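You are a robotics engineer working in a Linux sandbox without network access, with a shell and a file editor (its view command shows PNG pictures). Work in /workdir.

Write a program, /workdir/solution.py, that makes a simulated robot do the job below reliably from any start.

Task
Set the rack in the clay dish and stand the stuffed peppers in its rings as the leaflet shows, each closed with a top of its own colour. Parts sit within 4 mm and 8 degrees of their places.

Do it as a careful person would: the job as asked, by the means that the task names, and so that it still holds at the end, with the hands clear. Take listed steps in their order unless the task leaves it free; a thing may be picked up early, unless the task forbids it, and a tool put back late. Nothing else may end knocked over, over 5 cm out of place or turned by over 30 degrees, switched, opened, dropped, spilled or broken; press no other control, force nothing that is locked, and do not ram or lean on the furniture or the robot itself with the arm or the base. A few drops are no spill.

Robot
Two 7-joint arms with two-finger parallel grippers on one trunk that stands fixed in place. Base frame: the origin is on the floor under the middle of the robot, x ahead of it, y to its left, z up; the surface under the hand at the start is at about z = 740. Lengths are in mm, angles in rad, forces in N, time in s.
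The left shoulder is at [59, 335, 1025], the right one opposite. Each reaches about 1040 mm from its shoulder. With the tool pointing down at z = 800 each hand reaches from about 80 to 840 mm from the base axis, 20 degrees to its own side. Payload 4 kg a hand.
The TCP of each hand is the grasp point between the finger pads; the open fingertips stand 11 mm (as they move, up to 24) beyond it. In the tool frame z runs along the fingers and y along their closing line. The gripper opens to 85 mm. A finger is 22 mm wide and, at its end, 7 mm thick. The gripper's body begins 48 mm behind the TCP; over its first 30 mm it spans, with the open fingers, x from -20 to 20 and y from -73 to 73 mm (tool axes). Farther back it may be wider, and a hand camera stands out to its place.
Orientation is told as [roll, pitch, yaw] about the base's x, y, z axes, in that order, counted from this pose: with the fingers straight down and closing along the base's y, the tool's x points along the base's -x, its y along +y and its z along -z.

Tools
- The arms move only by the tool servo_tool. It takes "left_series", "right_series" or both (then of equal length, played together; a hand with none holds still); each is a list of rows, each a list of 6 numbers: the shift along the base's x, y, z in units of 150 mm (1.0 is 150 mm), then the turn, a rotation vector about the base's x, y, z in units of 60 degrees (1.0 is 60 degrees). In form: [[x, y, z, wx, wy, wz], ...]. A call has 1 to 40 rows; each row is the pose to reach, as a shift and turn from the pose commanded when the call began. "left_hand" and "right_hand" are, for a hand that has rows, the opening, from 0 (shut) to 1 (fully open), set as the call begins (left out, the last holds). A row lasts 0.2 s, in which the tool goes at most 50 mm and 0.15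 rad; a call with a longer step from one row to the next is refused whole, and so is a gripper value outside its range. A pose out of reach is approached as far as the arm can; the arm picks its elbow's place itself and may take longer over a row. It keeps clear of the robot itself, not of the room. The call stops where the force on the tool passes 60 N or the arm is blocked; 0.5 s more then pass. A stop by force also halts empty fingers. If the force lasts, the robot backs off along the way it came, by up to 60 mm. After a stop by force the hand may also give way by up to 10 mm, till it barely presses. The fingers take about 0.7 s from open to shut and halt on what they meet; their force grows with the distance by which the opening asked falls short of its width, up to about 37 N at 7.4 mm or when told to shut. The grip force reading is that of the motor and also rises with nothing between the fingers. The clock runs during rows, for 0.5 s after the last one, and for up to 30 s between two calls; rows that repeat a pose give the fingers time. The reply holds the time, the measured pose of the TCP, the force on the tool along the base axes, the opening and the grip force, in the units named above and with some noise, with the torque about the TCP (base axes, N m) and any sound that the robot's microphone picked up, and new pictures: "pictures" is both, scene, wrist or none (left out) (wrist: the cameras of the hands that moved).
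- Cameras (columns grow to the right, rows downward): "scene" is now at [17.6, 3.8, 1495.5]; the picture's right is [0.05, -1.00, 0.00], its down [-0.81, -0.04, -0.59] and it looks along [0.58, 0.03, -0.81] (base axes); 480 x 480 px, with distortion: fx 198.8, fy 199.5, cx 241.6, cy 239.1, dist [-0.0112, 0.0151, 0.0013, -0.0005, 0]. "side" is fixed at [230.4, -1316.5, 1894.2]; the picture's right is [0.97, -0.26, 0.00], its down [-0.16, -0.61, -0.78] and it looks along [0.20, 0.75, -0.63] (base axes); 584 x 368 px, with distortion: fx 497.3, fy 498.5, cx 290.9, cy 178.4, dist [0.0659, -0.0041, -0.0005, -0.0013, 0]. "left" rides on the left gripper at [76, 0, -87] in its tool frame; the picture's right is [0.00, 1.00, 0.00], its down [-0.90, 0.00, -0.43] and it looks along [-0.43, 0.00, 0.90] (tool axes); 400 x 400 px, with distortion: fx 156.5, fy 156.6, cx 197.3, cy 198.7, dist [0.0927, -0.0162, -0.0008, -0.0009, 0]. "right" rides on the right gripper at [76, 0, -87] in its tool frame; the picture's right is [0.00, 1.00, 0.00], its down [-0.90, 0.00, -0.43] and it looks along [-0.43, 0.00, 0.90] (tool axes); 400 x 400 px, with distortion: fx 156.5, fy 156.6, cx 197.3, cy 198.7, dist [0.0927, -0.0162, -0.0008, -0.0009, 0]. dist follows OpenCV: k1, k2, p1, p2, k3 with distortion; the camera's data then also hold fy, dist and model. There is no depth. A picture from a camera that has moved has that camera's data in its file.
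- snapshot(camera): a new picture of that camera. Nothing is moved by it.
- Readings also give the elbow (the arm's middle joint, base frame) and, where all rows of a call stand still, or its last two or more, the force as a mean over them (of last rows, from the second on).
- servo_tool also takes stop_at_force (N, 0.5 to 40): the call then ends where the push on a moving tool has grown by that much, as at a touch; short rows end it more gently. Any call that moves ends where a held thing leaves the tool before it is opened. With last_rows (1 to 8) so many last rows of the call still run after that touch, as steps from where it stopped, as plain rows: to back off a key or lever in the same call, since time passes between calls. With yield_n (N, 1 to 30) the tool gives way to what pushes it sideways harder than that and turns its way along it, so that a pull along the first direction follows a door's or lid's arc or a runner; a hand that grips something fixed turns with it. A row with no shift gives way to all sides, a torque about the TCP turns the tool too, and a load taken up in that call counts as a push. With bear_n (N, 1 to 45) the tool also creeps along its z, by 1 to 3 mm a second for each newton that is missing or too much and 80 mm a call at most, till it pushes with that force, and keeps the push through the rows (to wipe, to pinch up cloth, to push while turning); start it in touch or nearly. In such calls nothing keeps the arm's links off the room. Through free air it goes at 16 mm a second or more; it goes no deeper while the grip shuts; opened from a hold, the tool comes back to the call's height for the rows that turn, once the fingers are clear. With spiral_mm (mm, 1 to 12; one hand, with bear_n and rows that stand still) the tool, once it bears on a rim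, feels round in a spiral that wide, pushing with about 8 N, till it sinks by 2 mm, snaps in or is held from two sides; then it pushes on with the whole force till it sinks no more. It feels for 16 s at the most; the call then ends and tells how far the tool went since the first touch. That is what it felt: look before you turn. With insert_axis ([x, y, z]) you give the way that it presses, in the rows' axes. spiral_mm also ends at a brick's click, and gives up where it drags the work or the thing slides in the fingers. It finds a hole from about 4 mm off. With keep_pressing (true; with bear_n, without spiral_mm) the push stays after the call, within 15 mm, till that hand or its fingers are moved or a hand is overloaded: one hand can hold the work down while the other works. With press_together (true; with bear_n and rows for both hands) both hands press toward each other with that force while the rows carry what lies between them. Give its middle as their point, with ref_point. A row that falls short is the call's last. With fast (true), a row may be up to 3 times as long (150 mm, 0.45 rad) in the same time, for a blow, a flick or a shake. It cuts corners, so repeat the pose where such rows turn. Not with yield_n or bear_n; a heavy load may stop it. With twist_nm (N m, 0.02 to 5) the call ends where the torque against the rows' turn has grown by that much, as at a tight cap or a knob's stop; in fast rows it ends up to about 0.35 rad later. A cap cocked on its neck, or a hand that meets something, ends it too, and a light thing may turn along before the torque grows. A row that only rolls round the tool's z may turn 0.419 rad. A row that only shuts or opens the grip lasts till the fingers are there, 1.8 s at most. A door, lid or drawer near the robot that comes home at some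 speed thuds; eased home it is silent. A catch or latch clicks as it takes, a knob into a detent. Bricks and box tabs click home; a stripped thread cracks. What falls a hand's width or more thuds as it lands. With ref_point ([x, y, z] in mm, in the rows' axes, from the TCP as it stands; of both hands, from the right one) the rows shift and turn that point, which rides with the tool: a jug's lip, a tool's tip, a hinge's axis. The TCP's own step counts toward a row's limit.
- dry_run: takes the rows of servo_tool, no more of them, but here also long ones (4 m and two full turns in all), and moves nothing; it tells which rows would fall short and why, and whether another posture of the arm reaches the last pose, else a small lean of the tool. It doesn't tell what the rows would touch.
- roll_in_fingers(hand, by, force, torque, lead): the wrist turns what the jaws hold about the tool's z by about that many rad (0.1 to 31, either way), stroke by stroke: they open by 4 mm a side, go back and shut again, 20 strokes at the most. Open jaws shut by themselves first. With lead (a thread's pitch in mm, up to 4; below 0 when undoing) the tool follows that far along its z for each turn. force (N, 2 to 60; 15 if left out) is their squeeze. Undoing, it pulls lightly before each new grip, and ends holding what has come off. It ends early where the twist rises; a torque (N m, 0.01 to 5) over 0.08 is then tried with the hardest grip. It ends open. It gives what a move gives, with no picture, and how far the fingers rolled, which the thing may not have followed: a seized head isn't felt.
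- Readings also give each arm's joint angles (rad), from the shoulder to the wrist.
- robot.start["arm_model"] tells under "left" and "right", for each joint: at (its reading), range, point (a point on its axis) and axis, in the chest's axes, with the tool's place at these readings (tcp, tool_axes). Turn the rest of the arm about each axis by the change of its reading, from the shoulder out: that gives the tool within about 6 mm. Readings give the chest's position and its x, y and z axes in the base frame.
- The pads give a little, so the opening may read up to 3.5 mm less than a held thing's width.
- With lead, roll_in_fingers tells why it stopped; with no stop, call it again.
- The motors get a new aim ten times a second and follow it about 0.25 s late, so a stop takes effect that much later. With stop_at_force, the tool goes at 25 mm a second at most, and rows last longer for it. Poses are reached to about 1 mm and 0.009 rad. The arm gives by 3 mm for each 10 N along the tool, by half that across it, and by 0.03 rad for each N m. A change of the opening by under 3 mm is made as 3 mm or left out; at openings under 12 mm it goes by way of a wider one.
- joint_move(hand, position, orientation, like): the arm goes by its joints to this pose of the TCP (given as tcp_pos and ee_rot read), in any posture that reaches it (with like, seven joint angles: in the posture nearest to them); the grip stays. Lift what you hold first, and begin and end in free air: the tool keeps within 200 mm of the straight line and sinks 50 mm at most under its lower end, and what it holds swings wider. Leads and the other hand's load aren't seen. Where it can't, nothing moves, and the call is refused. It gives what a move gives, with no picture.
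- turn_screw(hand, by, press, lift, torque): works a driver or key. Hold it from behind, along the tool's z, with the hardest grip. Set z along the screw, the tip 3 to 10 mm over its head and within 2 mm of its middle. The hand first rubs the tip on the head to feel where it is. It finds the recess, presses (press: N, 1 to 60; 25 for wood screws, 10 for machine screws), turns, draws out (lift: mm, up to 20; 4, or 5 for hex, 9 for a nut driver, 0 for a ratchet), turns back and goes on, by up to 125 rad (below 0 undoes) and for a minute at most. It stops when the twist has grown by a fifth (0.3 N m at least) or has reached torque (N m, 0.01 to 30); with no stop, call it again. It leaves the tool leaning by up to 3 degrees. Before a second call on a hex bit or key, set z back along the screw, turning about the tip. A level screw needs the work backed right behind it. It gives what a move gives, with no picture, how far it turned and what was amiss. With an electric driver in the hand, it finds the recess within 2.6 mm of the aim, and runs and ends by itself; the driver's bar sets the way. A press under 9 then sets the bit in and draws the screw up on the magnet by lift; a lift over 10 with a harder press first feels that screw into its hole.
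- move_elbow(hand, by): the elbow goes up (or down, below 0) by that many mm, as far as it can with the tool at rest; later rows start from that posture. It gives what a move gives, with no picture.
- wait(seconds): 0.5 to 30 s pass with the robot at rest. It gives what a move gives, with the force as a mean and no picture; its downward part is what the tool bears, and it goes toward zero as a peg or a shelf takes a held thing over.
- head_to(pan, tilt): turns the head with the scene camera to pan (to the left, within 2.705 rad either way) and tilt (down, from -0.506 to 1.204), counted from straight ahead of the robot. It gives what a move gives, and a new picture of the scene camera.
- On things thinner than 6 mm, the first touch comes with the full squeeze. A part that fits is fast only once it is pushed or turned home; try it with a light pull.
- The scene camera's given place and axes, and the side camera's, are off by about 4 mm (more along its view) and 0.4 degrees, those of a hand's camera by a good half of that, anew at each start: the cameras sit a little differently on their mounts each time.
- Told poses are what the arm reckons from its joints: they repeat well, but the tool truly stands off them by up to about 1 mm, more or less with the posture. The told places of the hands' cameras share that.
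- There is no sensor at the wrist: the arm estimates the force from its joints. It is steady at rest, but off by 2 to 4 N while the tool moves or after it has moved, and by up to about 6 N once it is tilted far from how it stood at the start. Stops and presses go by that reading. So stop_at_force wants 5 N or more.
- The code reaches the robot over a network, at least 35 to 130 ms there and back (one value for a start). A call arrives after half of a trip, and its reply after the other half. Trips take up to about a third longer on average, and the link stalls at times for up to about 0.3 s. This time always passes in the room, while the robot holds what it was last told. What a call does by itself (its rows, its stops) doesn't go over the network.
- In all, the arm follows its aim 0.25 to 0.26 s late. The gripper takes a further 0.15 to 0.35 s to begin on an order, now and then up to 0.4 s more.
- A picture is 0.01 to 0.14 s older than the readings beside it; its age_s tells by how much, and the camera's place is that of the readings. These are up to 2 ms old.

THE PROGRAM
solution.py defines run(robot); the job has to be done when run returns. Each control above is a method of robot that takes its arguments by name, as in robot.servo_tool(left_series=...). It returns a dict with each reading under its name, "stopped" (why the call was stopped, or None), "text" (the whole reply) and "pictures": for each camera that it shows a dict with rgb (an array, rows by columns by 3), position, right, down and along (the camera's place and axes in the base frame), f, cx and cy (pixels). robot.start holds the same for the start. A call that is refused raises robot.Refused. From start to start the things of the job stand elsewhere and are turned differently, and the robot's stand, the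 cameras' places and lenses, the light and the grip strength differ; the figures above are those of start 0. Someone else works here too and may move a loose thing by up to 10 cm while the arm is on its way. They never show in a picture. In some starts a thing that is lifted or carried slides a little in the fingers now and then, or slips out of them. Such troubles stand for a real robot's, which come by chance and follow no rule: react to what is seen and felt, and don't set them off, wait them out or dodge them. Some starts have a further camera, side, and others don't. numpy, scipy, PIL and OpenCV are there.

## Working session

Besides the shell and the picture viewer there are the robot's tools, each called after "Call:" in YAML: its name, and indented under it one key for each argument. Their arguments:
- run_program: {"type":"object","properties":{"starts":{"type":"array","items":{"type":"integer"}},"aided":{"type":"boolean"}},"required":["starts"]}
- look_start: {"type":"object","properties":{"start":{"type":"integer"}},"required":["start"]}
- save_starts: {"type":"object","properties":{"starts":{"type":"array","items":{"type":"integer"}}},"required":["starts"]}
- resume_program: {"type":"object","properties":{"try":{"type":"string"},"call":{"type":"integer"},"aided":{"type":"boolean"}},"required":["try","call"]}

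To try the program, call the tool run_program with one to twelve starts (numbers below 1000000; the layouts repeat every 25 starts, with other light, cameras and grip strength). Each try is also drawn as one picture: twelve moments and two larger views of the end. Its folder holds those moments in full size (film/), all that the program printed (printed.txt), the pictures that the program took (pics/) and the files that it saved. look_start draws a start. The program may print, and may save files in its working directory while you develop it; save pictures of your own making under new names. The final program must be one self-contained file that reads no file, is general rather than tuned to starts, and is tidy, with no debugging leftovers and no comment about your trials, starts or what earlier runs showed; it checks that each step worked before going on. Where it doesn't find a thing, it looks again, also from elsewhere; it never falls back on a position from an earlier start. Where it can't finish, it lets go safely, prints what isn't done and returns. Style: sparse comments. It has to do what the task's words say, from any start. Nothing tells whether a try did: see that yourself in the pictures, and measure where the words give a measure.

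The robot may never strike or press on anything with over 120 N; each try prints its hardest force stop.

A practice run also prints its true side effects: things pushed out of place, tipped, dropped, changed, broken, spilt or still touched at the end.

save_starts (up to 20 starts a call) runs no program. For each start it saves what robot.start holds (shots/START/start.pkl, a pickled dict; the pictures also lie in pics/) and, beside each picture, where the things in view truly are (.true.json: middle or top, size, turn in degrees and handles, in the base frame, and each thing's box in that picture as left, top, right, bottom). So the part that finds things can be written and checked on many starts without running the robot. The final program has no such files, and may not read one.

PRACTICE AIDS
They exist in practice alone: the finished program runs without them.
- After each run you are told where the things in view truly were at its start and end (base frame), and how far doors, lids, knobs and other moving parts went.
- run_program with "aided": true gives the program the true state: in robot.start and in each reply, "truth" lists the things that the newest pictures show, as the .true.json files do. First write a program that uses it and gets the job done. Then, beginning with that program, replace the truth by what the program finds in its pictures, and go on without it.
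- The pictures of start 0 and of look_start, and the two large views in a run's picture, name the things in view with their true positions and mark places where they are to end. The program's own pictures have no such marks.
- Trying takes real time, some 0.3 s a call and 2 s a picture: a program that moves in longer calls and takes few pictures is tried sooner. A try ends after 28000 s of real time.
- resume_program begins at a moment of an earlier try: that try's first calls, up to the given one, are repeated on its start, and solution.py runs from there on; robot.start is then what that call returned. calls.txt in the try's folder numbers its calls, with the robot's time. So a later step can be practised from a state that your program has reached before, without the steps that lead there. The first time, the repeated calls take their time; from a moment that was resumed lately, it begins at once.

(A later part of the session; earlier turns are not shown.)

View /workdir/runs/011_start0/film.png

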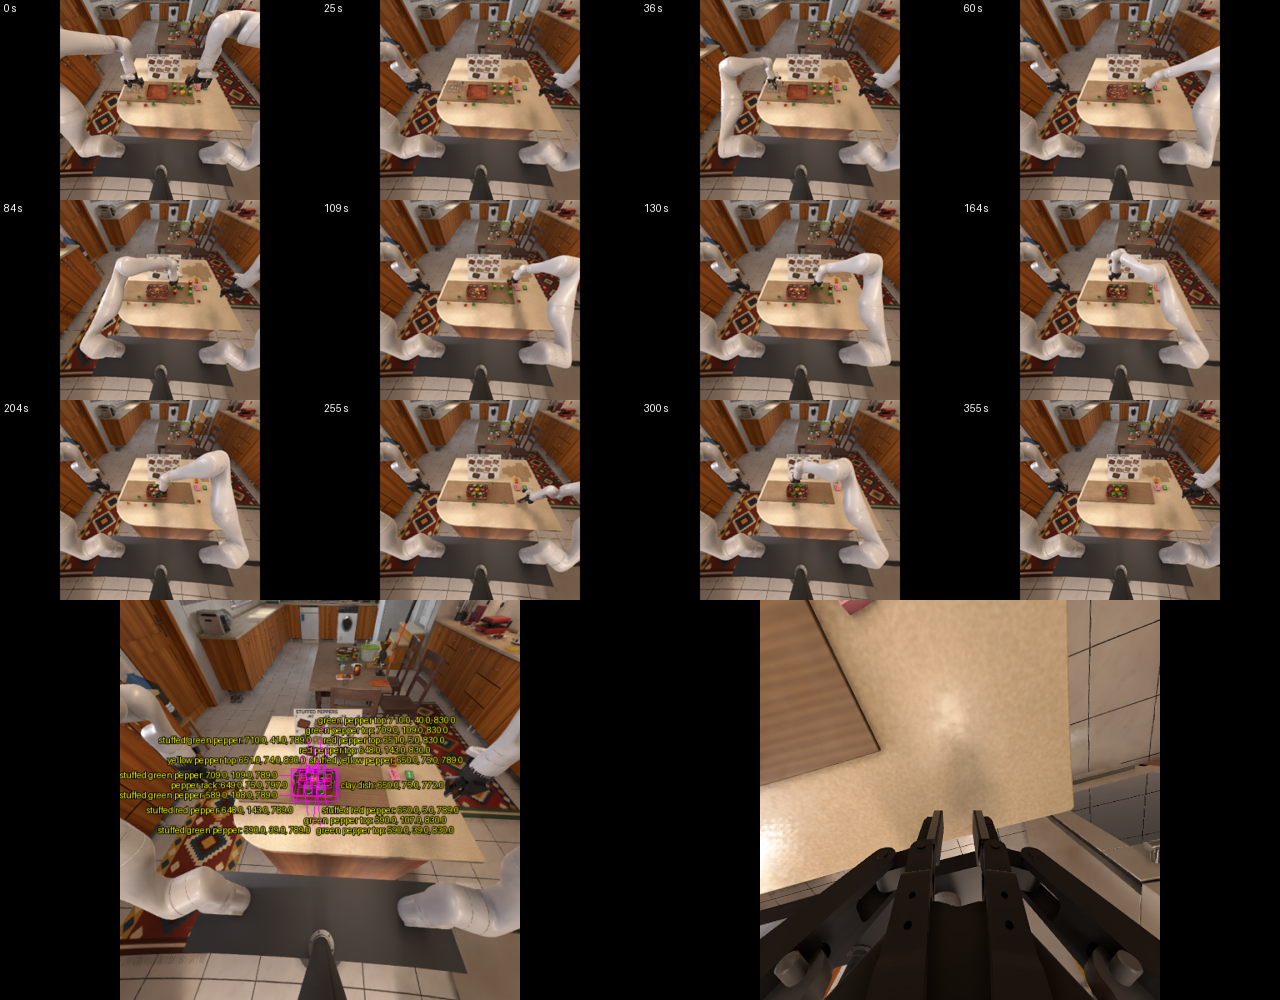

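Call:
run_program:
  starts: [1,2,3,4,5,6,7,8,9,10,11]
  aided: true

```text
start 1: the program ran to its end; ended at 353 s after 169 calls; force stops 0; side effects: none; picture: runs/012_start1/film.png
truly, at the start (base frame, mm): clay dish middle [650.0, 125.0, 772.0], turned -90.0 degrees; pepper rack middle [733.0, 413.0, 790.0], turned -90.0 degrees; stuffed yellow pepper middle [643.0, -160.0, 782.0], turned -90.0 degrees; yellow pepper top middle [497.0, 425.0, 757.0], turned -2.0 degrees; stuffed red pepper middle [643.0, -75.0, 782.0], turned -53.0 degrees; red pepper top middle [479.0, -216.0, 757.0], turned 120.0 degrees; stuffed red pepper middle [743.0, -242.0, 782.0], turned -117.0 degrees; red pepper top middle [577.0, 371.0, 769.0], turned 153.0 degrees; stuffed green pepper middle [725.0, -75.0, 782.0], turned 21.0 degrees; green pepper top middle [468.0, -132.0, 757.0], turned 59.0 degrees; stuffed green pepper middle [643.0, -245.0, 782.0], turned 58.0 degrees; green pepper top middle [537.0, -141.0, 769.0], turned -105.0 degrees; stuffed green pepper middle [746.0, -155.0, 782.0], turned -122.0 degrees; green pepper top middle [506.0, 513.0, 763.0], turned -26.0 degrees; stuffed green pepper middle [835.0, -191.0, 782.0], turned 124.0 degrees; green pepper top middle [807.0, -75.0, 769.0], turned -132.0 degrees
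truly, at the end (base frame, mm): clay dish middle [650.0, 125.0, 772.0], turned -90.0 degrees; pepper rack middle [650.0, 125.0, 797.0], turned -89.0 degrees; stuffed yellow pepper middle [650.0, 125.0, 789.0], turned -59.0 degrees; yellow pepper top middle [650.0, 125.0, 830.0], turned -43.0 degrees; stuffed red pepper middle [651.0, 56.0, 789.0], turned -74.0 degrees; red pepper top middle [650.0, 194.0, 830.0], turned -179.0 degrees; stuffed red pepper middle [649.0, 195.0, 789.0], turned -74.0 degrees; red pepper top middle [652.0, 56.0, 830.0], turned 121.0 degrees; stuffed green pepper middle [711.0, 92.0, 789.0], turned 16.0 degrees; green pepper top middle [591.0, 158.0, 830.0], turned 61.0 degrees; stuffed green pepper middle [590.0, 158.0, 789.0], turned 46.0 degrees; green pepper top middle [710.0, 161.0, 830.0], turned -73.0 degrees; stuffed green pepper middle [709.0, 161.0, 789.0], turned -89.0 degrees; green pepper top middle [505.0, 513.0, 762.0], turned -26.0 degrees; stuffed green pepper middle [592.0, 90.0, 789.0], turned 151.0 degrees; green pepper top middle [711.0, 92.0, 830.0], turned -119.0 degrees

start 2: the program ran to its end; ended at 313 s after 151 calls; force stops 0; side effects: none; picture: runs/012_start2/film.png
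truly, at the start (base frame, mm): clay dish middle [650.0, 75.0, 772.0], turned -90.0 degrees; pepper rack middle [733.0, 363.0, 790.0], turned -90.0 degrees; stuffed yellow pepper middle [643.0, -210.0, 782.0], turned -90.0 degrees; yellow pepper top middle [557.0, 266.0, 769.0], turned 81.0 degrees; stuffed red pepper middle [654.0, -96.0, 782.0], turned -94.0 degrees; red pepper top middle [597.0, -380.0, 757.0], turned 96.0 degrees; stuffed red pepper middle [769.0, -332.0, 782.0], turned -1.0 degrees; red pepper top middle [502.0, 348.0, 762.0], turned 68.0 degrees; stuffed green pepper middle [725.0, -125.0, 782.0], turned 21.0 degrees; green pepper top middle [502.0, -278.0, 760.0], turned -46.0 degrees; stuffed green pepper middle [685.0, -329.0, 782.0], turned -170.0 degrees; green pepper top middle [475.0, -188.0, 757.0], turned -21.0 degrees; stuffed green pepper middle [705.0, -239.0, 782.0], turned 1.0 degrees; green pepper top middle [505.0, 471.0, 763.0], turned 87.0 degrees; stuffed green pepper middle [831.0, -217.0, 782.0], turned -16.0 degrees; green pepper top middle [792.0, -80.0, 769.0], turned -7.0 degrees
truly, at the end (base frame, mm): clay dish middle [650.0, 75.0, 772.0], turned -90.0 degrees; pepper rack middle [649.0, 76.0, 797.0], turned -89.0 degrees; stuffed yellow pepper middle [649.0, 76.0, 789.0], turned -47.0 degrees; yellow pepper top middle [648.0, 77.0, 830.0], turned 58.0 degrees; stuffed red pepper middle [651.0, 7.0, 789.0], turned -103.0 degrees; red pepper top middle [648.0, 145.0, 830.0], turned 107.0 degrees; stuffed red pepper middle [648.0, 144.0, 789.0], turned 90.0 degrees; red pepper top middle [502.0, 348.0, 762.0], turned 67.0 degrees; stuffed green pepper middle [710.0, 43.0, 789.0], turned 16.0 degrees; green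 pepper top middle [502.0, -278.0, 760.0], turned -46.0 degrees; stuffed green pepper middle [590.0, 41.0, 789.0], turned -134.0 degrees; green pepper top middle [709.0, 113.0, 830.0], turned 15.0 degrees; stuffed green pepper middle [709.0, 112.0, 789.0], turned 31.0 degrees; green pepper top middle [505.0, 471.0, 762.0], turned 87.0 degrees; stuffed green pepper middle [588.0, 109.0, 789.0], turned -14.0 degrees; green pepper top middle [710.0, 44.0, 830.0], turned 2.0 degrees

start 3: the program ran to its end; ended at 344 s after 171 calls; force stops 0; side effects: none; picture: runs/012_start3/film.png
truly, at the start (base frame, mm): clay dish middle [650.0, 75.0, 772.0], turned -90.0 degrees; pepper rack middle [733.0, 363.0, 790.0], turned -90.0 degrees; stuffed yellow pepper middle [645.0, -109.0, 782.0], turned 75.0 degrees; yellow pepper top middle [506.0, 452.0, 763.0], turned -26.0 degrees; stuffed red pepper middle [838.0, -305.0, 782.0], turned -97.0 degrees; red pepper top middle [539.0, -311.0, 769.0], turned 169.0 degrees; stuffed red pepper middle [725.0, -295.0, 782.0], turned -16.0 degrees; red pepper top middle [487.0, 257.0, 757.0], turned -33.0 degrees; stuffed green pepper middle [725.0, -125.0, 782.0], turned 21.0 degrees; green pepper top middle [630.0, -390.0, 757.0], turned 12.0 degrees; stuffed green pepper middle [643.0, -295.0, 782.0], turned 58.0 degrees; green pepper top middle [475.0, 56.0, 757.0], turned 90.0 degrees; stuffed green pepper middle [725.0, -210.0, 782.0], turned 95.0 degrees; green pepper top middle [535.0, 356.0, 769.0], turned 142.0 degrees; stuffed green pepper middle [809.0, -168.0, 782.0], turned -144.0 degrees; green pepper top middle [816.0, -93.0, 769.0], turned 107.0 degrees
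truly, at the end (base frame, mm): clay dish middle [650.0, 75.0, 772.0], turned -90.0 degrees; pepper rack middle [649.0, 76.0, 797.0], turned -89.0 degrees; stuffed yellow pepper middle [650.0, 76.0, 789.0], turned 76.0 degrees; yellow pepper top middle [506.0, 452.0, 763.0], turned -26.0 degrees; stuffed red pepper middle [648.0, 145.0, 789.0], turned -29.0 degrees; red pepper top middle [648.0, 146.0, 830.0], turned -179.0 degrees; stuffed red pepper middle [651.0, 6.0, 789.0], turned 76.0 degrees; red pepper top middle [651.0, 6.0, 830.0], turned -59.0 degrees; stuffed green pepper middle [710.0, 43.0, 789.0], turned 16.0 degrees; green pepper top middle [590.0, 40.0, 830.0], turned 15.0 degrees; stuffed green pepper middle [591.0, 40.0, 789.0], turned 61.0 degrees; green pepper top middle [709.0, 112.0, 830.0], turned 121.0 degrees; stuffed green pepper middle [590.0, 110.0, 789.0], turned 136.0 degrees; green pepper top middle [590.0, 112.0, 830.0], turned 122.0 degrees; stuffed green pepper middle [709.0, 111.0, 789.0], turned -119.0 degrees; green pepper top middle [709.0, 43.0, 830.0], turned 121.0 degrees

start 4: the program ran to its end; ended at 385 s after 184 calls; force stops 0; side effects: none; picture: runs/012_start4/film.png
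truly, at the start (base frame, mm): clay dish middle [651.0, 60.0, 772.0], turned -174.0 degrees; pepper rack middle [733.0, 313.0, 790.0], turned -90.0 degrees; stuffed yellow pepper middle [643.0, -260.0, 782.0], turned -90.0 degrees; yellow pepper top middle [471.0, 164.0, 757.0], turned 2.0 degrees; stuffed red pepper middle [643.0, -175.0, 782.0], turned -53.0 degrees; red pepper top middle [498.0, -392.0, 760.0], turned 69.0 degrees; stuffed red pepper middle [685.0, -358.0, 782.0], turned -143.0 degrees; red pepper top middle [553.0, 366.0, 769.0], turned -27.0 degrees; stuffed green pepper middle [725.0, -175.0, 782.0], turned 21.0 degrees; green pepper top middle [531.0, -182.0, 769.0], turned 96.0 degrees; stuffed green pepper middle [807.0, -381.0, 782.0], turned -126.0 degrees; green pepper top middle [468.0, -311.0, 757.0], turned -147.0 degrees; stuffed green pepper middle [725.0, -260.0, 782.0], turned 95.0 degrees; green pepper top middle [475.0, 261.0, 757.0], turned -51.0 degrees; stuffed green pepper middle [827.0, -291.0, 782.0], turned 168.0 degrees; green pepper top middle [807.0, -175.0, 769.0], turned -132.0 degrees
truly, at the end (base frame, mm): clay dish middle [651.0, 60.0, 772.0], turned -174.0 degrees; pepper rack middle [650.0, 61.0, 797.0], turned -175.0 degrees; stuffed yellow pepper middle [651.0, 61.0, 789.0], turned -85.0 degrees; yellow pepper top middle [652.0, 60.0, 830.0], turned -25.0 degrees; stuffed red pepper middle [582.0, 54.0, 789.0], turned -70.0 degrees; red pepper top middle [719.0, 66.0, 830.0], turned 156.0 degrees; stuffed red pepper middle [719.0, 66.0, 789.0], turned -130.0 degrees; red pepper top middle [583.0, 53.0, 830.0], turned -25.0 degrees; stuffed green pepper middle [621.0, -2.0, 789.0], turned 80.0 degrees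; green pepper top middle [622.0, -1.0, 830.0], turned 125.0 degrees; stuffed green pepper middle [610.0, 117.0, 789.0], turned -55.0 degrees; green pepper top middle [611.0, 118.0, 830.0], turned -115.0 degrees; stuffed green pepper middle [690.0, 5.0, 789.0], turned 155.0 degrees; green pepper top middle [681.0, 122.0, 830.0], turned -100.0 degrees; stuffed green pepper middle [680.0, 123.0, 789.0], turned -130.0 degrees; green pepper top middle [691.0, 4.0, 830.0], turned -115.0 degrees

start 5: the program ran to its end; ended at 298 s after 145 calls; force stops 0; side effects: none; picture: runs/012_start5/film.png
truly, at the start (base frame, mm): clay dish middle [705.0, 60.0, 772.0], turned -177.0 degrees; pepper rack middle [783.0, 313.0, 790.0], turned -90.0 degrees; stuffed yellow pepper middle [693.0, -260.0, 782.0], turned -90.0 degrees; yellow pepper top middle [611.0, 401.0, 769.0], turned 111.0 degrees; stuffed red pepper middle [691.0, -157.0, 782.0], turned 36.0 degrees; red pepper top middle [537.0, -195.0, 757.0], turned -135.0 degrees; stuffed red pepper middle [775.0, -345.0, 782.0], turned -16.0 degrees; red pepper top middle [539.0, 408.0, 757.0], turned -23.0 degrees; stuffed green pepper middle [775.0, -259.0, 782.0], turned 125.0 degrees; green pepper top middle [573.0, -299.0, 769.0], turned -80.0 degrees; stuffed green pepper middle [855.0, -373.0, 782.0], turned -12.0 degrees; green pepper top middle [552.0, -401.0, 757.0], turned 8.0 degrees; stuffed green pepper middle [699.0, -431.0, 762.0], turned -166.0 degrees; green pepper top middle [551.0, 268.0, 762.0], turned 7.0 degrees; stuffed green pepper middle [857.0, -260.0, 782.0], turned 132.0 degrees; green pepper top middle [849.0, -189.0, 769.0], turned -3.0 degrees
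truly, at the end (base frame, mm): clay dish middle [705.0, 60.0, 772.0], turned -177.0 degrees; pepper rack middle [704.0, 61.0, 797.0], turned -178.0 degrees; stuffed yellow pepper middle [705.0, 61.0, 789.0], turned -58.0 degrees; yellow pepper top middle [706.0, 62.0, 830.0], turned 106.0 degrees; stuffed red pepper middle [636.0, 59.0, 789.0], turned 16.0 degrees; red pepper top middle [636.0, 58.0, 830.0], turned -119.0 degrees; stuffed red pepper middle [742.0, -358.0, 775.0], turned -62.0 degrees; red pepper top middle [539.0, 408.0, 757.0], turned -23.0 degrees; stuffed green pepper middle [672.0, 1.0, 789.0], turned -163.0 degrees; green pepper top middle [736.0, 122.0, 830.0], turned -38.0 degrees; stuffed green pepper middle [736.0, 122.0, 789.0], turned 36.0 degrees; green pepper top middle [552.0, -401.0, 757.0], turned 8.0 degrees; stuffed green pepper middle [699.0, -431.0, 762.0], turned -166.0 degrees; green pepper top middle [551.0, 269.0, 762.0], turned 7.0 degrees; stuffed green pepper middle [741.0, 2.0, 789.0], turned 92.0 degrees; green pepper top middle [672.0, 2.0, 830.0], turned 16.0 degrees

start 6: the program ran to its end; ended at 355 s after 170 calls; force stops 0; side effects: none; picture: runs/012_start6/film.png
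truly, at the start (base frame, mm): clay dish middle [650.0, 175.0, 772.0], turned -90.0 degrees; pepper rack middle [733.0, 463.0, 790.0], turned -90.0 degrees; stuffed yellow pepper middle [643.0, -110.0, 782.0], turned -90.0 degrees; yellow pepper top middle [489.0, 259.0, 757.0], turned 78.0 degrees; stuffed red pepper middle [643.0, -25.0, 782.0], turned -53.0 degrees; red pepper top middle [611.0, -269.0, 757.0], turned 166.0 degrees; stuffed red pepper middle [767.0, -219.0, 782.0], turned -98.0 degrees; red pepper top middle [526.0, 545.0, 769.0], turned 80.0 degrees; stuffed green pepper middle [725.0, -25.0, 782.0], turned 21.0 degrees; green pepper top middle [502.0, -144.0, 760.0], turned -55.0 degrees; stuffed green pepper middle [685.0, -202.0, 782.0], turned 100.0 degrees; green pepper top middle [525.0, -230.0, 769.0], turned 93.0 degrees; stuffed green pepper middle [725.0, -110.0, 782.0], turned 95.0 degrees; green pepper top middle [483.0, 397.0, 757.0], turned 169.0 degrees; stuffed green pepper middle [832.0, -129.0, 782.0], turned 142.0 degrees; green pepper top middle [807.0, -25.0, 769.0], turned -132.0 degrees
truly, at the end (base frame, mm): clay dish middle [650.0, 175.0, 772.0], turned -90.0 degrees; pepper rack middle [649.0, 176.0, 797.0], turned -89.0 degrees; stuffed yellow pepper middle [650.0, 175.0, 789.0], turned -89.0 degrees; yellow pepper top middle [650.0, 176.0, 830.0], turned 91.0 degrees; stuffed red pepper middle [650.0, 106.0, 789.0], turned -76.0 degrees; red pepper top middle [649.0, 107.0, 830.0], turned 163.0 degrees; stuffed red pepper middle [647.0, 245.0, 789.0], turned 1.0 degrees; red pepper top middle [648.0, 244.0, 830.0], turned -3.0 degrees; stuffed green pepper middle [710.0, 142.0, 789.0], turned 61.0 degrees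; green pepper top middle [502.0, -144.0, 760.0], turned -55.0 degrees; stuffed green pepper middle [590.0, 140.0, 789.0], turned 121.0 degrees; green pepper top middle [590.0, 140.0, 830.0], turned 121.0 degrees; stuffed green pepper middle [708.0, 211.0, 789.0], turned 166.0 degrees; green pepper top middle [708.0, 213.0, 830.0], turned 139.0 degrees; stuffed green pepper middle [589.0, 209.0, 789.0], turned 150.0 degrees; green pepper top middle [710.0, 143.0, 830.0], turned -119.0 degrees

start 7: the program ran to its end; ended at 361 s after 170 calls; force stops 0; side effects: none; picture: runs/012_start7/film.png
truly, at the start (base frame, mm): clay dish middle [650.0, 75.0, 772.0], turned -90.0 degrees; pepper rack middle [782.0, 409.0, 784.0], turned -179.0 degrees; stuffed yellow pepper middle [643.0, -210.0, 782.0], turned -90.0 degrees; yellow pepper top middle [535.0, 333.0, 769.0], turned -54.0 degrees; stuffed red pepper middle [643.0, -125.0, 782.0], turned -53.0 degrees; red pepper top middle [532.0, -354.0, 763.0], turned 168.0 degrees; stuffed red pepper middle [719.0, -326.0, 782.0], turned -89.0 degrees; red pepper top middle [469.0, 245.0, 757.0], turned 15.0 degrees; stuffed green pepper middle [821.0, -326.0, 782.0], turned 5.0 degrees; green pepper top middle [481.0, -60.0, 757.0], turned -63.0 degrees; stuffed green pepper middle [643.0, -295.0, 782.0], turned 58.0 degrees; green pepper top middle [488.0, -249.0, 757.0], turned 37.0 degrees; stuffed green pepper middle [725.0, -210.0, 782.0], turned 95.0 degrees; green pepper top middle [491.0, 447.0, 757.0], turned -161.0 degrees; stuffed green pepper middle [839.0, -253.0, 782.0], turned -123.0 degrees; green pepper top middle [813.0, -153.0, 769.0], turned -31.0 degrees
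truly, at the end (base frame, mm): clay dish middle [650.0, 75.0, 772.0], turned -90.0 degrees; pepper rack middle [650.0, 74.0, 797.0], turned 91.0 degrees; stuffed yellow pepper middle [650.0, 74.0, 789.0], turned -88.0 degrees; yellow pepper top middle [649.0, 75.0, 830.0], turned -73.0 degrees; stuffed red pepper middle [649.0, 143.0, 789.0], turned -29.0 degrees; red pepper top middle [532.0, -354.0, 763.0], turned 168.0 degrees; stuffed red pepper middle [652.0, 6.0, 789.0], turned 1.0 degrees; red pepper top middle [649.0, 144.0, 830.0], turned 31.0 degrees; stuffed green pepper middle [709.0, 110.0, 789.0], turned 31.0 degrees; green pepper top middle [591.0, 108.0, 830.0], turned -14.0 degrees; stuffed green pepper middle [591.0, 39.0, 789.0], turned 61.0 degrees; green pepper top middle [712.0, 39.0, 830.0], turned 61.0 degrees; stuffed green pepper middle [590.0, 108.0, 789.0], turned 106.0 degrees; green pepper top middle [709.0, 110.0, 830.0], turned 151.0 degrees; stuffed green pepper middle [711.0, 40.0, 789.0], turned -119.0 degrees; green pepper top middle [590.0, 40.0, 830.0], turned -29.0 degrees

start 8: the program ran to its end; ended at 333 s after 154 calls; force stops 0; side effects: none; picture: runs/012_start8/film.png
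truly, at the start (base frame, mm): clay dish middle [653.0, 139.0, 772.0], turned 1.0 degrees; pepper rack middle [733.0, 463.0, 790.0], turned -90.0 degrees; stuffed yellow pepper middle [643.0, -110.0, 782.0], turned -90.0 degrees; yellow pepper top middle [577.0, 337.0, 769.0], turned 69.0 degrees; stuffed red pepper middle [643.0, -25.0, 782.0], turned -53.0 degrees; red pepper top middle [501.0, -198.0, 760.0], turned 148.0 degrees; stuffed red pepper middle [715.0, -237.0, 782.0], turned 89.0 degrees; red pepper top middle [498.0, 382.0, 757.0], turned -97.0 degrees; stuffed green pepper middle [832.0, -129.0, 782.0], turned 162.0 degrees; green pepper top middle [465.0, 110.0, 757.0], turned 78.0 degrees; stuffed green pepper middle [643.0, -195.0, 782.0], turned 58.0 degrees; green pepper top middle [501.0, -76.0, 762.0], turned 118.0 degrees; stuffed green pepper middle [731.0, -146.0, 782.0], turned -80.0 degrees; green pepper top middle [507.0, 520.0, 763.0], turned 5.0 degrees; stuffed green pepper middle [809.0, -19.0, 782.0], turned -3.0 degrees; green pepper top middle [816.0, -238.0, 769.0], turned 67.0 degrees
truly, at the end (base frame, mm): clay dish middle [653.0, 139.0, 772.0], turned 1.0 degrees; pepper rack middle [653.0, 138.0, 797.0], turned -180.0 degrees; stuffed yellow pepper middle [654.0, 139.0, 789.0], turned -76.0 degrees; yellow pepper top middle [655.0, 138.0, 830.0], turned 91.0 degrees; stuffed red pepper middle [584.0, 139.0, 789.0], turned -14.0 degrees; red pepper top middle [501.0, -198.0, 760.0], turned 148.0 degrees; stuffed red pepper middle [723.0, 139.0, 789.0], turned 120.0 degrees; red pepper top middle [585.0, 139.0, 830.0], turned -119.0 degrees; stuffed green pepper middle [689.0, 198.0, 789.0], turned 119.0 degrees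; green pepper top middle [619.0, 78.0, 830.0], turned 90.0 degrees; stuffed green pepper middle [619.0, 198.0, 789.0], turned 45.0 degrees; green pepper top middle [501.0, -75.0, 762.0], turned 118.0 degrees; stuffed green pepper middle [688.0, 79.0, 789.0], turned -31.0 degrees; green pepper top middle [506.0, 520.0, 763.0], turned 6.0 degrees; stuffed green pepper middle [619.0, 79.0, 789.0], turned 45.0 degrees; green pepper top middle [817.0, -253.0, 763.0], turned 59.0 degrees

start 9: the program ran to its end; ended at 403 s after 186 calls; force stops 0; side effects: none; picture: runs/012_start9/film.png
truly, at the start (base frame, mm): clay dish middle [650.0, 175.0, 772.0], turned -90.0 degrees; pepper rack middle [733.0, 463.0, 790.0], turned -90.0 degrees; stuffed yellow pepper middle [817.0, -208.0, 782.0], turned -69.0 degrees; yellow pepper top middle [491.0, 327.0, 757.0], turned 71.0 degrees; stuffed red pepper middle [648.0, -98.0, 782.0], turned 174.0 degrees; red pepper top middle [499.0, -194.0, 760.0], turned -152.0 degrees; stuffed red pepper middle [734.0, -211.0, 782.0], turned -147.0 degrees; red pepper top middle [598.0, 448.0, 769.0], turned -14.0 degrees; stuffed green pepper middle [716.0, -42.0, 782.0], turned -94.0 degrees; green pepper top middle [477.0, 47.0, 757.0], turned 126.0 degrees; stuffed green pepper middle [643.0, -195.0, 782.0], turned 58.0 degrees; green pepper top middle [476.0, -83.0, 757.0], turned 121.0 degrees; stuffed green pepper middle [725.0, -110.0, 782.0], turned 95.0 degrees; green pepper top middle [525.0, 550.0, 769.0], turned 145.0 degrees; stuffed green pepper middle [807.0, -110.0, 782.0], turned 132.0 degrees; green pepper top middle [807.0, -25.0, 769.0], turned -132.0 degrees
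truly, at the end (base frame, mm): clay dish middle [650.0, 175.0, 772.0], turned -90.0 degrees; pepper rack middle [650.0, 176.0, 797.0], turned -89.0 degrees; stuffed yellow pepper middle [649.0, 175.0, 789.0], turned -29.0 degrees; yellow pepper top middle [649.0, 175.0, 830.0], turned 61.0 degrees; stuffed red pepper middle [651.0, 107.0, 789.0], turned 136.0 degrees; red pepper top middle [653.0, 106.0, 833.0], turned -113.0 degrees; stuffed red pepper middle [647.0, 245.0, 789.0], turned -25.0 degrees; red pepper top middle [647.0, 245.0, 830.0], turned -69.0 degrees; stuffed green pepper middle [710.0, 144.0, 789.0], turned -45.0 degrees; green pepper top middle [709.0, 212.0, 830.0], turned 106.0 degrees; stuffed green pepper middle [591.0, 141.0, 789.0], turned 92.0 degrees; green pepper top middle [591.0, 209.0, 830.0], turned 164.0 degrees; stuffed green pepper middle [709.0, 211.0, 789.0], turned 106.0 degrees; green pepper top middle [591.0, 142.0, 830.0], turned 91.0 degrees; stuffed green pepper middle [589.0, 208.0, 789.0], turned 135.0 degrees; green pepper top middle [710.0, 143.0, 830.0], turned -120.0 degrees

start 10: the program ran to its end; ended at 399 s after 217 calls; force stops 0; side effects: none; picture: runs/012_start10/film.png
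truly, at the start (base frame, mm): clay dish middle [673.0, -32.0, 772.0], turned -8.0 degrees; pepper rack middle [747.0, 284.0, 790.0], turned 89.0 degrees; stuffed yellow pepper middle [643.0, -310.0, 782.0], turned -90.0 degrees; yellow pepper top middle [558.0, 266.0, 769.0], turned 37.0 degrees; stuffed red pepper middle [643.0, -225.0, 782.0], turned -53.0 degrees; red pepper top middle [500.0, -420.0, 760.0], turned 15.0 degrees; stuffed red pepper middle [771.0, -401.0, 782.0], turned 44.0 degrees; red pepper top middle [496.0, 189.0, 757.0], turned 63.0 degrees; stuffed green pepper middle [725.0, -225.0, 782.0], turned 21.0 degrees; green pepper top middle [483.0, -196.0, 757.0], turned -104.0 degrees; stuffed green pepper middle [643.0, -395.0, 782.0], turned 58.0 degrees; green pepper top middle [612.0, -478.0, 757.0], turned -152.0 degrees; stuffed green pepper middle [725.0, -310.0, 782.0], turned 95.0 degrees; green pepper top middle [503.0, 349.0, 762.0], turned -115.0 degrees; stuffed green pepper middle [807.0, -310.0, 782.0], turned 132.0 degrees; green pepper top middle [801.0, -195.0, 769.0], turned -180.0 degrees
truly, at the end (base frame, mm): clay dish middle [673.0, -32.0, 772.0], turned -8.0 degrees; pepper rack middle [674.0, -32.0, 797.0], turned -8.0 degrees; stuffed yellow pepper middle [673.0, -31.0, 789.0], turned -100.0 degrees; yellow pepper top middle [558.0, 266.0, 769.0], turned 37.0 degrees; stuffed red pepper middle [741.0, -42.0, 789.0], turned -39.0 degrees; red pepper top middle [553.0, -80.0, 814.0], turned 68.0 degrees; stuffed red pepper middle [583.0, -81.0, 787.0], turned 2.0 degrees; red pepper top middle [496.0, 189.0, 757.0], turned 63.0 degrees; stuffed green pepper middle [717.0, 21.0, 789.0], turned -8.0 degrees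; green pepper top middle [669.0, -87.0, 816.0], turned -94.0 degrees; stuffed green pepper middle [699.0, -96.0, 789.0], turned -159.0 degrees; green pepper top middle [461.0, -107.0, 802.0], turned -104.0 degrees; stuffed green pepper middle [628.0, -85.0, 804.0], turned 80.0 degrees; green pepper top middle [503.0, 349.0, 762.0], turned -115.0 degrees; stuffed green pepper middle [465.0, -110.0, 762.0], turned -133.0 degrees; green pepper top middle [685.0, -4.0, 819.0], turned -170.0 degrees

start 11: the program ran to its end; ended at 340 s after 162 calls; force stops 0; side effects: none; picture: runs/012_start11/film.png
truly, at the start (base frame, mm): clay dish middle [650.0, 175.0, 772.0], turned -90.0 degrees; pepper rack middle [733.0, 463.0, 790.0], turned -90.0 degrees; stuffed yellow pepper middle [643.0, -110.0, 782.0], turned -90.0 degrees; yellow pepper top middle [526.0, 351.0, 769.0], turned -96.0 degrees; stuffed red pepper middle [649.0, 1.0, 782.0], turned 172.0 degrees; red pepper top middle [502.0, -182.0, 760.0], turned -23.0 degrees; stuffed red pepper middle [725.0, -195.0, 782.0], turned -16.0 degrees; red pepper top middle [502.0, 505.0, 762.0], turned -113.0 degrees; stuffed green pepper middle [725.0, -25.0, 782.0], turned 21.0 degrees; green pepper top middle [475.0, 183.0, 757.0], turned 157.0 degrees; stuffed green pepper middle [638.0, -218.0, 782.0], turned -113.0 degrees; green pepper top middle [482.0, -6.0, 757.0], turned -168.0 degrees; stuffed green pepper middle [725.0, -110.0, 782.0], turned 95.0 degrees; green pepper top middle [585.0, 577.0, 769.0], turned 161.0 degrees; stuffed green pepper middle [844.0, -206.0, 782.0], turned -102.0 degrees; green pepper top middle [816.0, -44.0, 769.0], turned -54.0 degrees
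truly, at the end (base frame, mm): clay dish middle [650.0, 175.0, 772.0], turned -90.0 degrees; pepper rack middle [649.0, 176.0, 797.0], turned -89.0 degrees; stuffed yellow pepper middle [650.0, 176.0, 789.0], turned -89.0 degrees; yellow pepper top middle [649.0, 176.0, 830.0], turned -104.0 degrees; stuffed red pepper middle [650.0, 106.0, 789.0], turned 166.0 degrees; red pepper top middle [502.0, -182.0, 760.0], turned -23.0 degrees; stuffed red pepper middle [648.0, 245.0, 789.0], turned 16.0 degrees; red pepper top middle [501.0, 505.0, 762.0], turned -114.0 degrees; stuffed green pepper middle [710.0, 144.0, 789.0], turned 61.0 degrees; green pepper top middle [709.0, 211.0, 830.0], turned 121.0 degrees; stuffed green pepper middle [590.0, 209.0, 789.0], turned -74.0 degrees; green pepper top middle [590.0, 209.0, 830.0], turned -119.0 degrees; stuffed green pepper middle [708.0, 211.0, 789.0], turned 106.0 degrees; green pepper top middle [590.0, 140.0, 830.0], turned 136.0 degrees; stuffed green pepper middle [590.0, 141.0, 789.0], turned -74.0 degrees; green pepper top middle [711.0, 144.0, 830.0], turned -44.0 degrees
```

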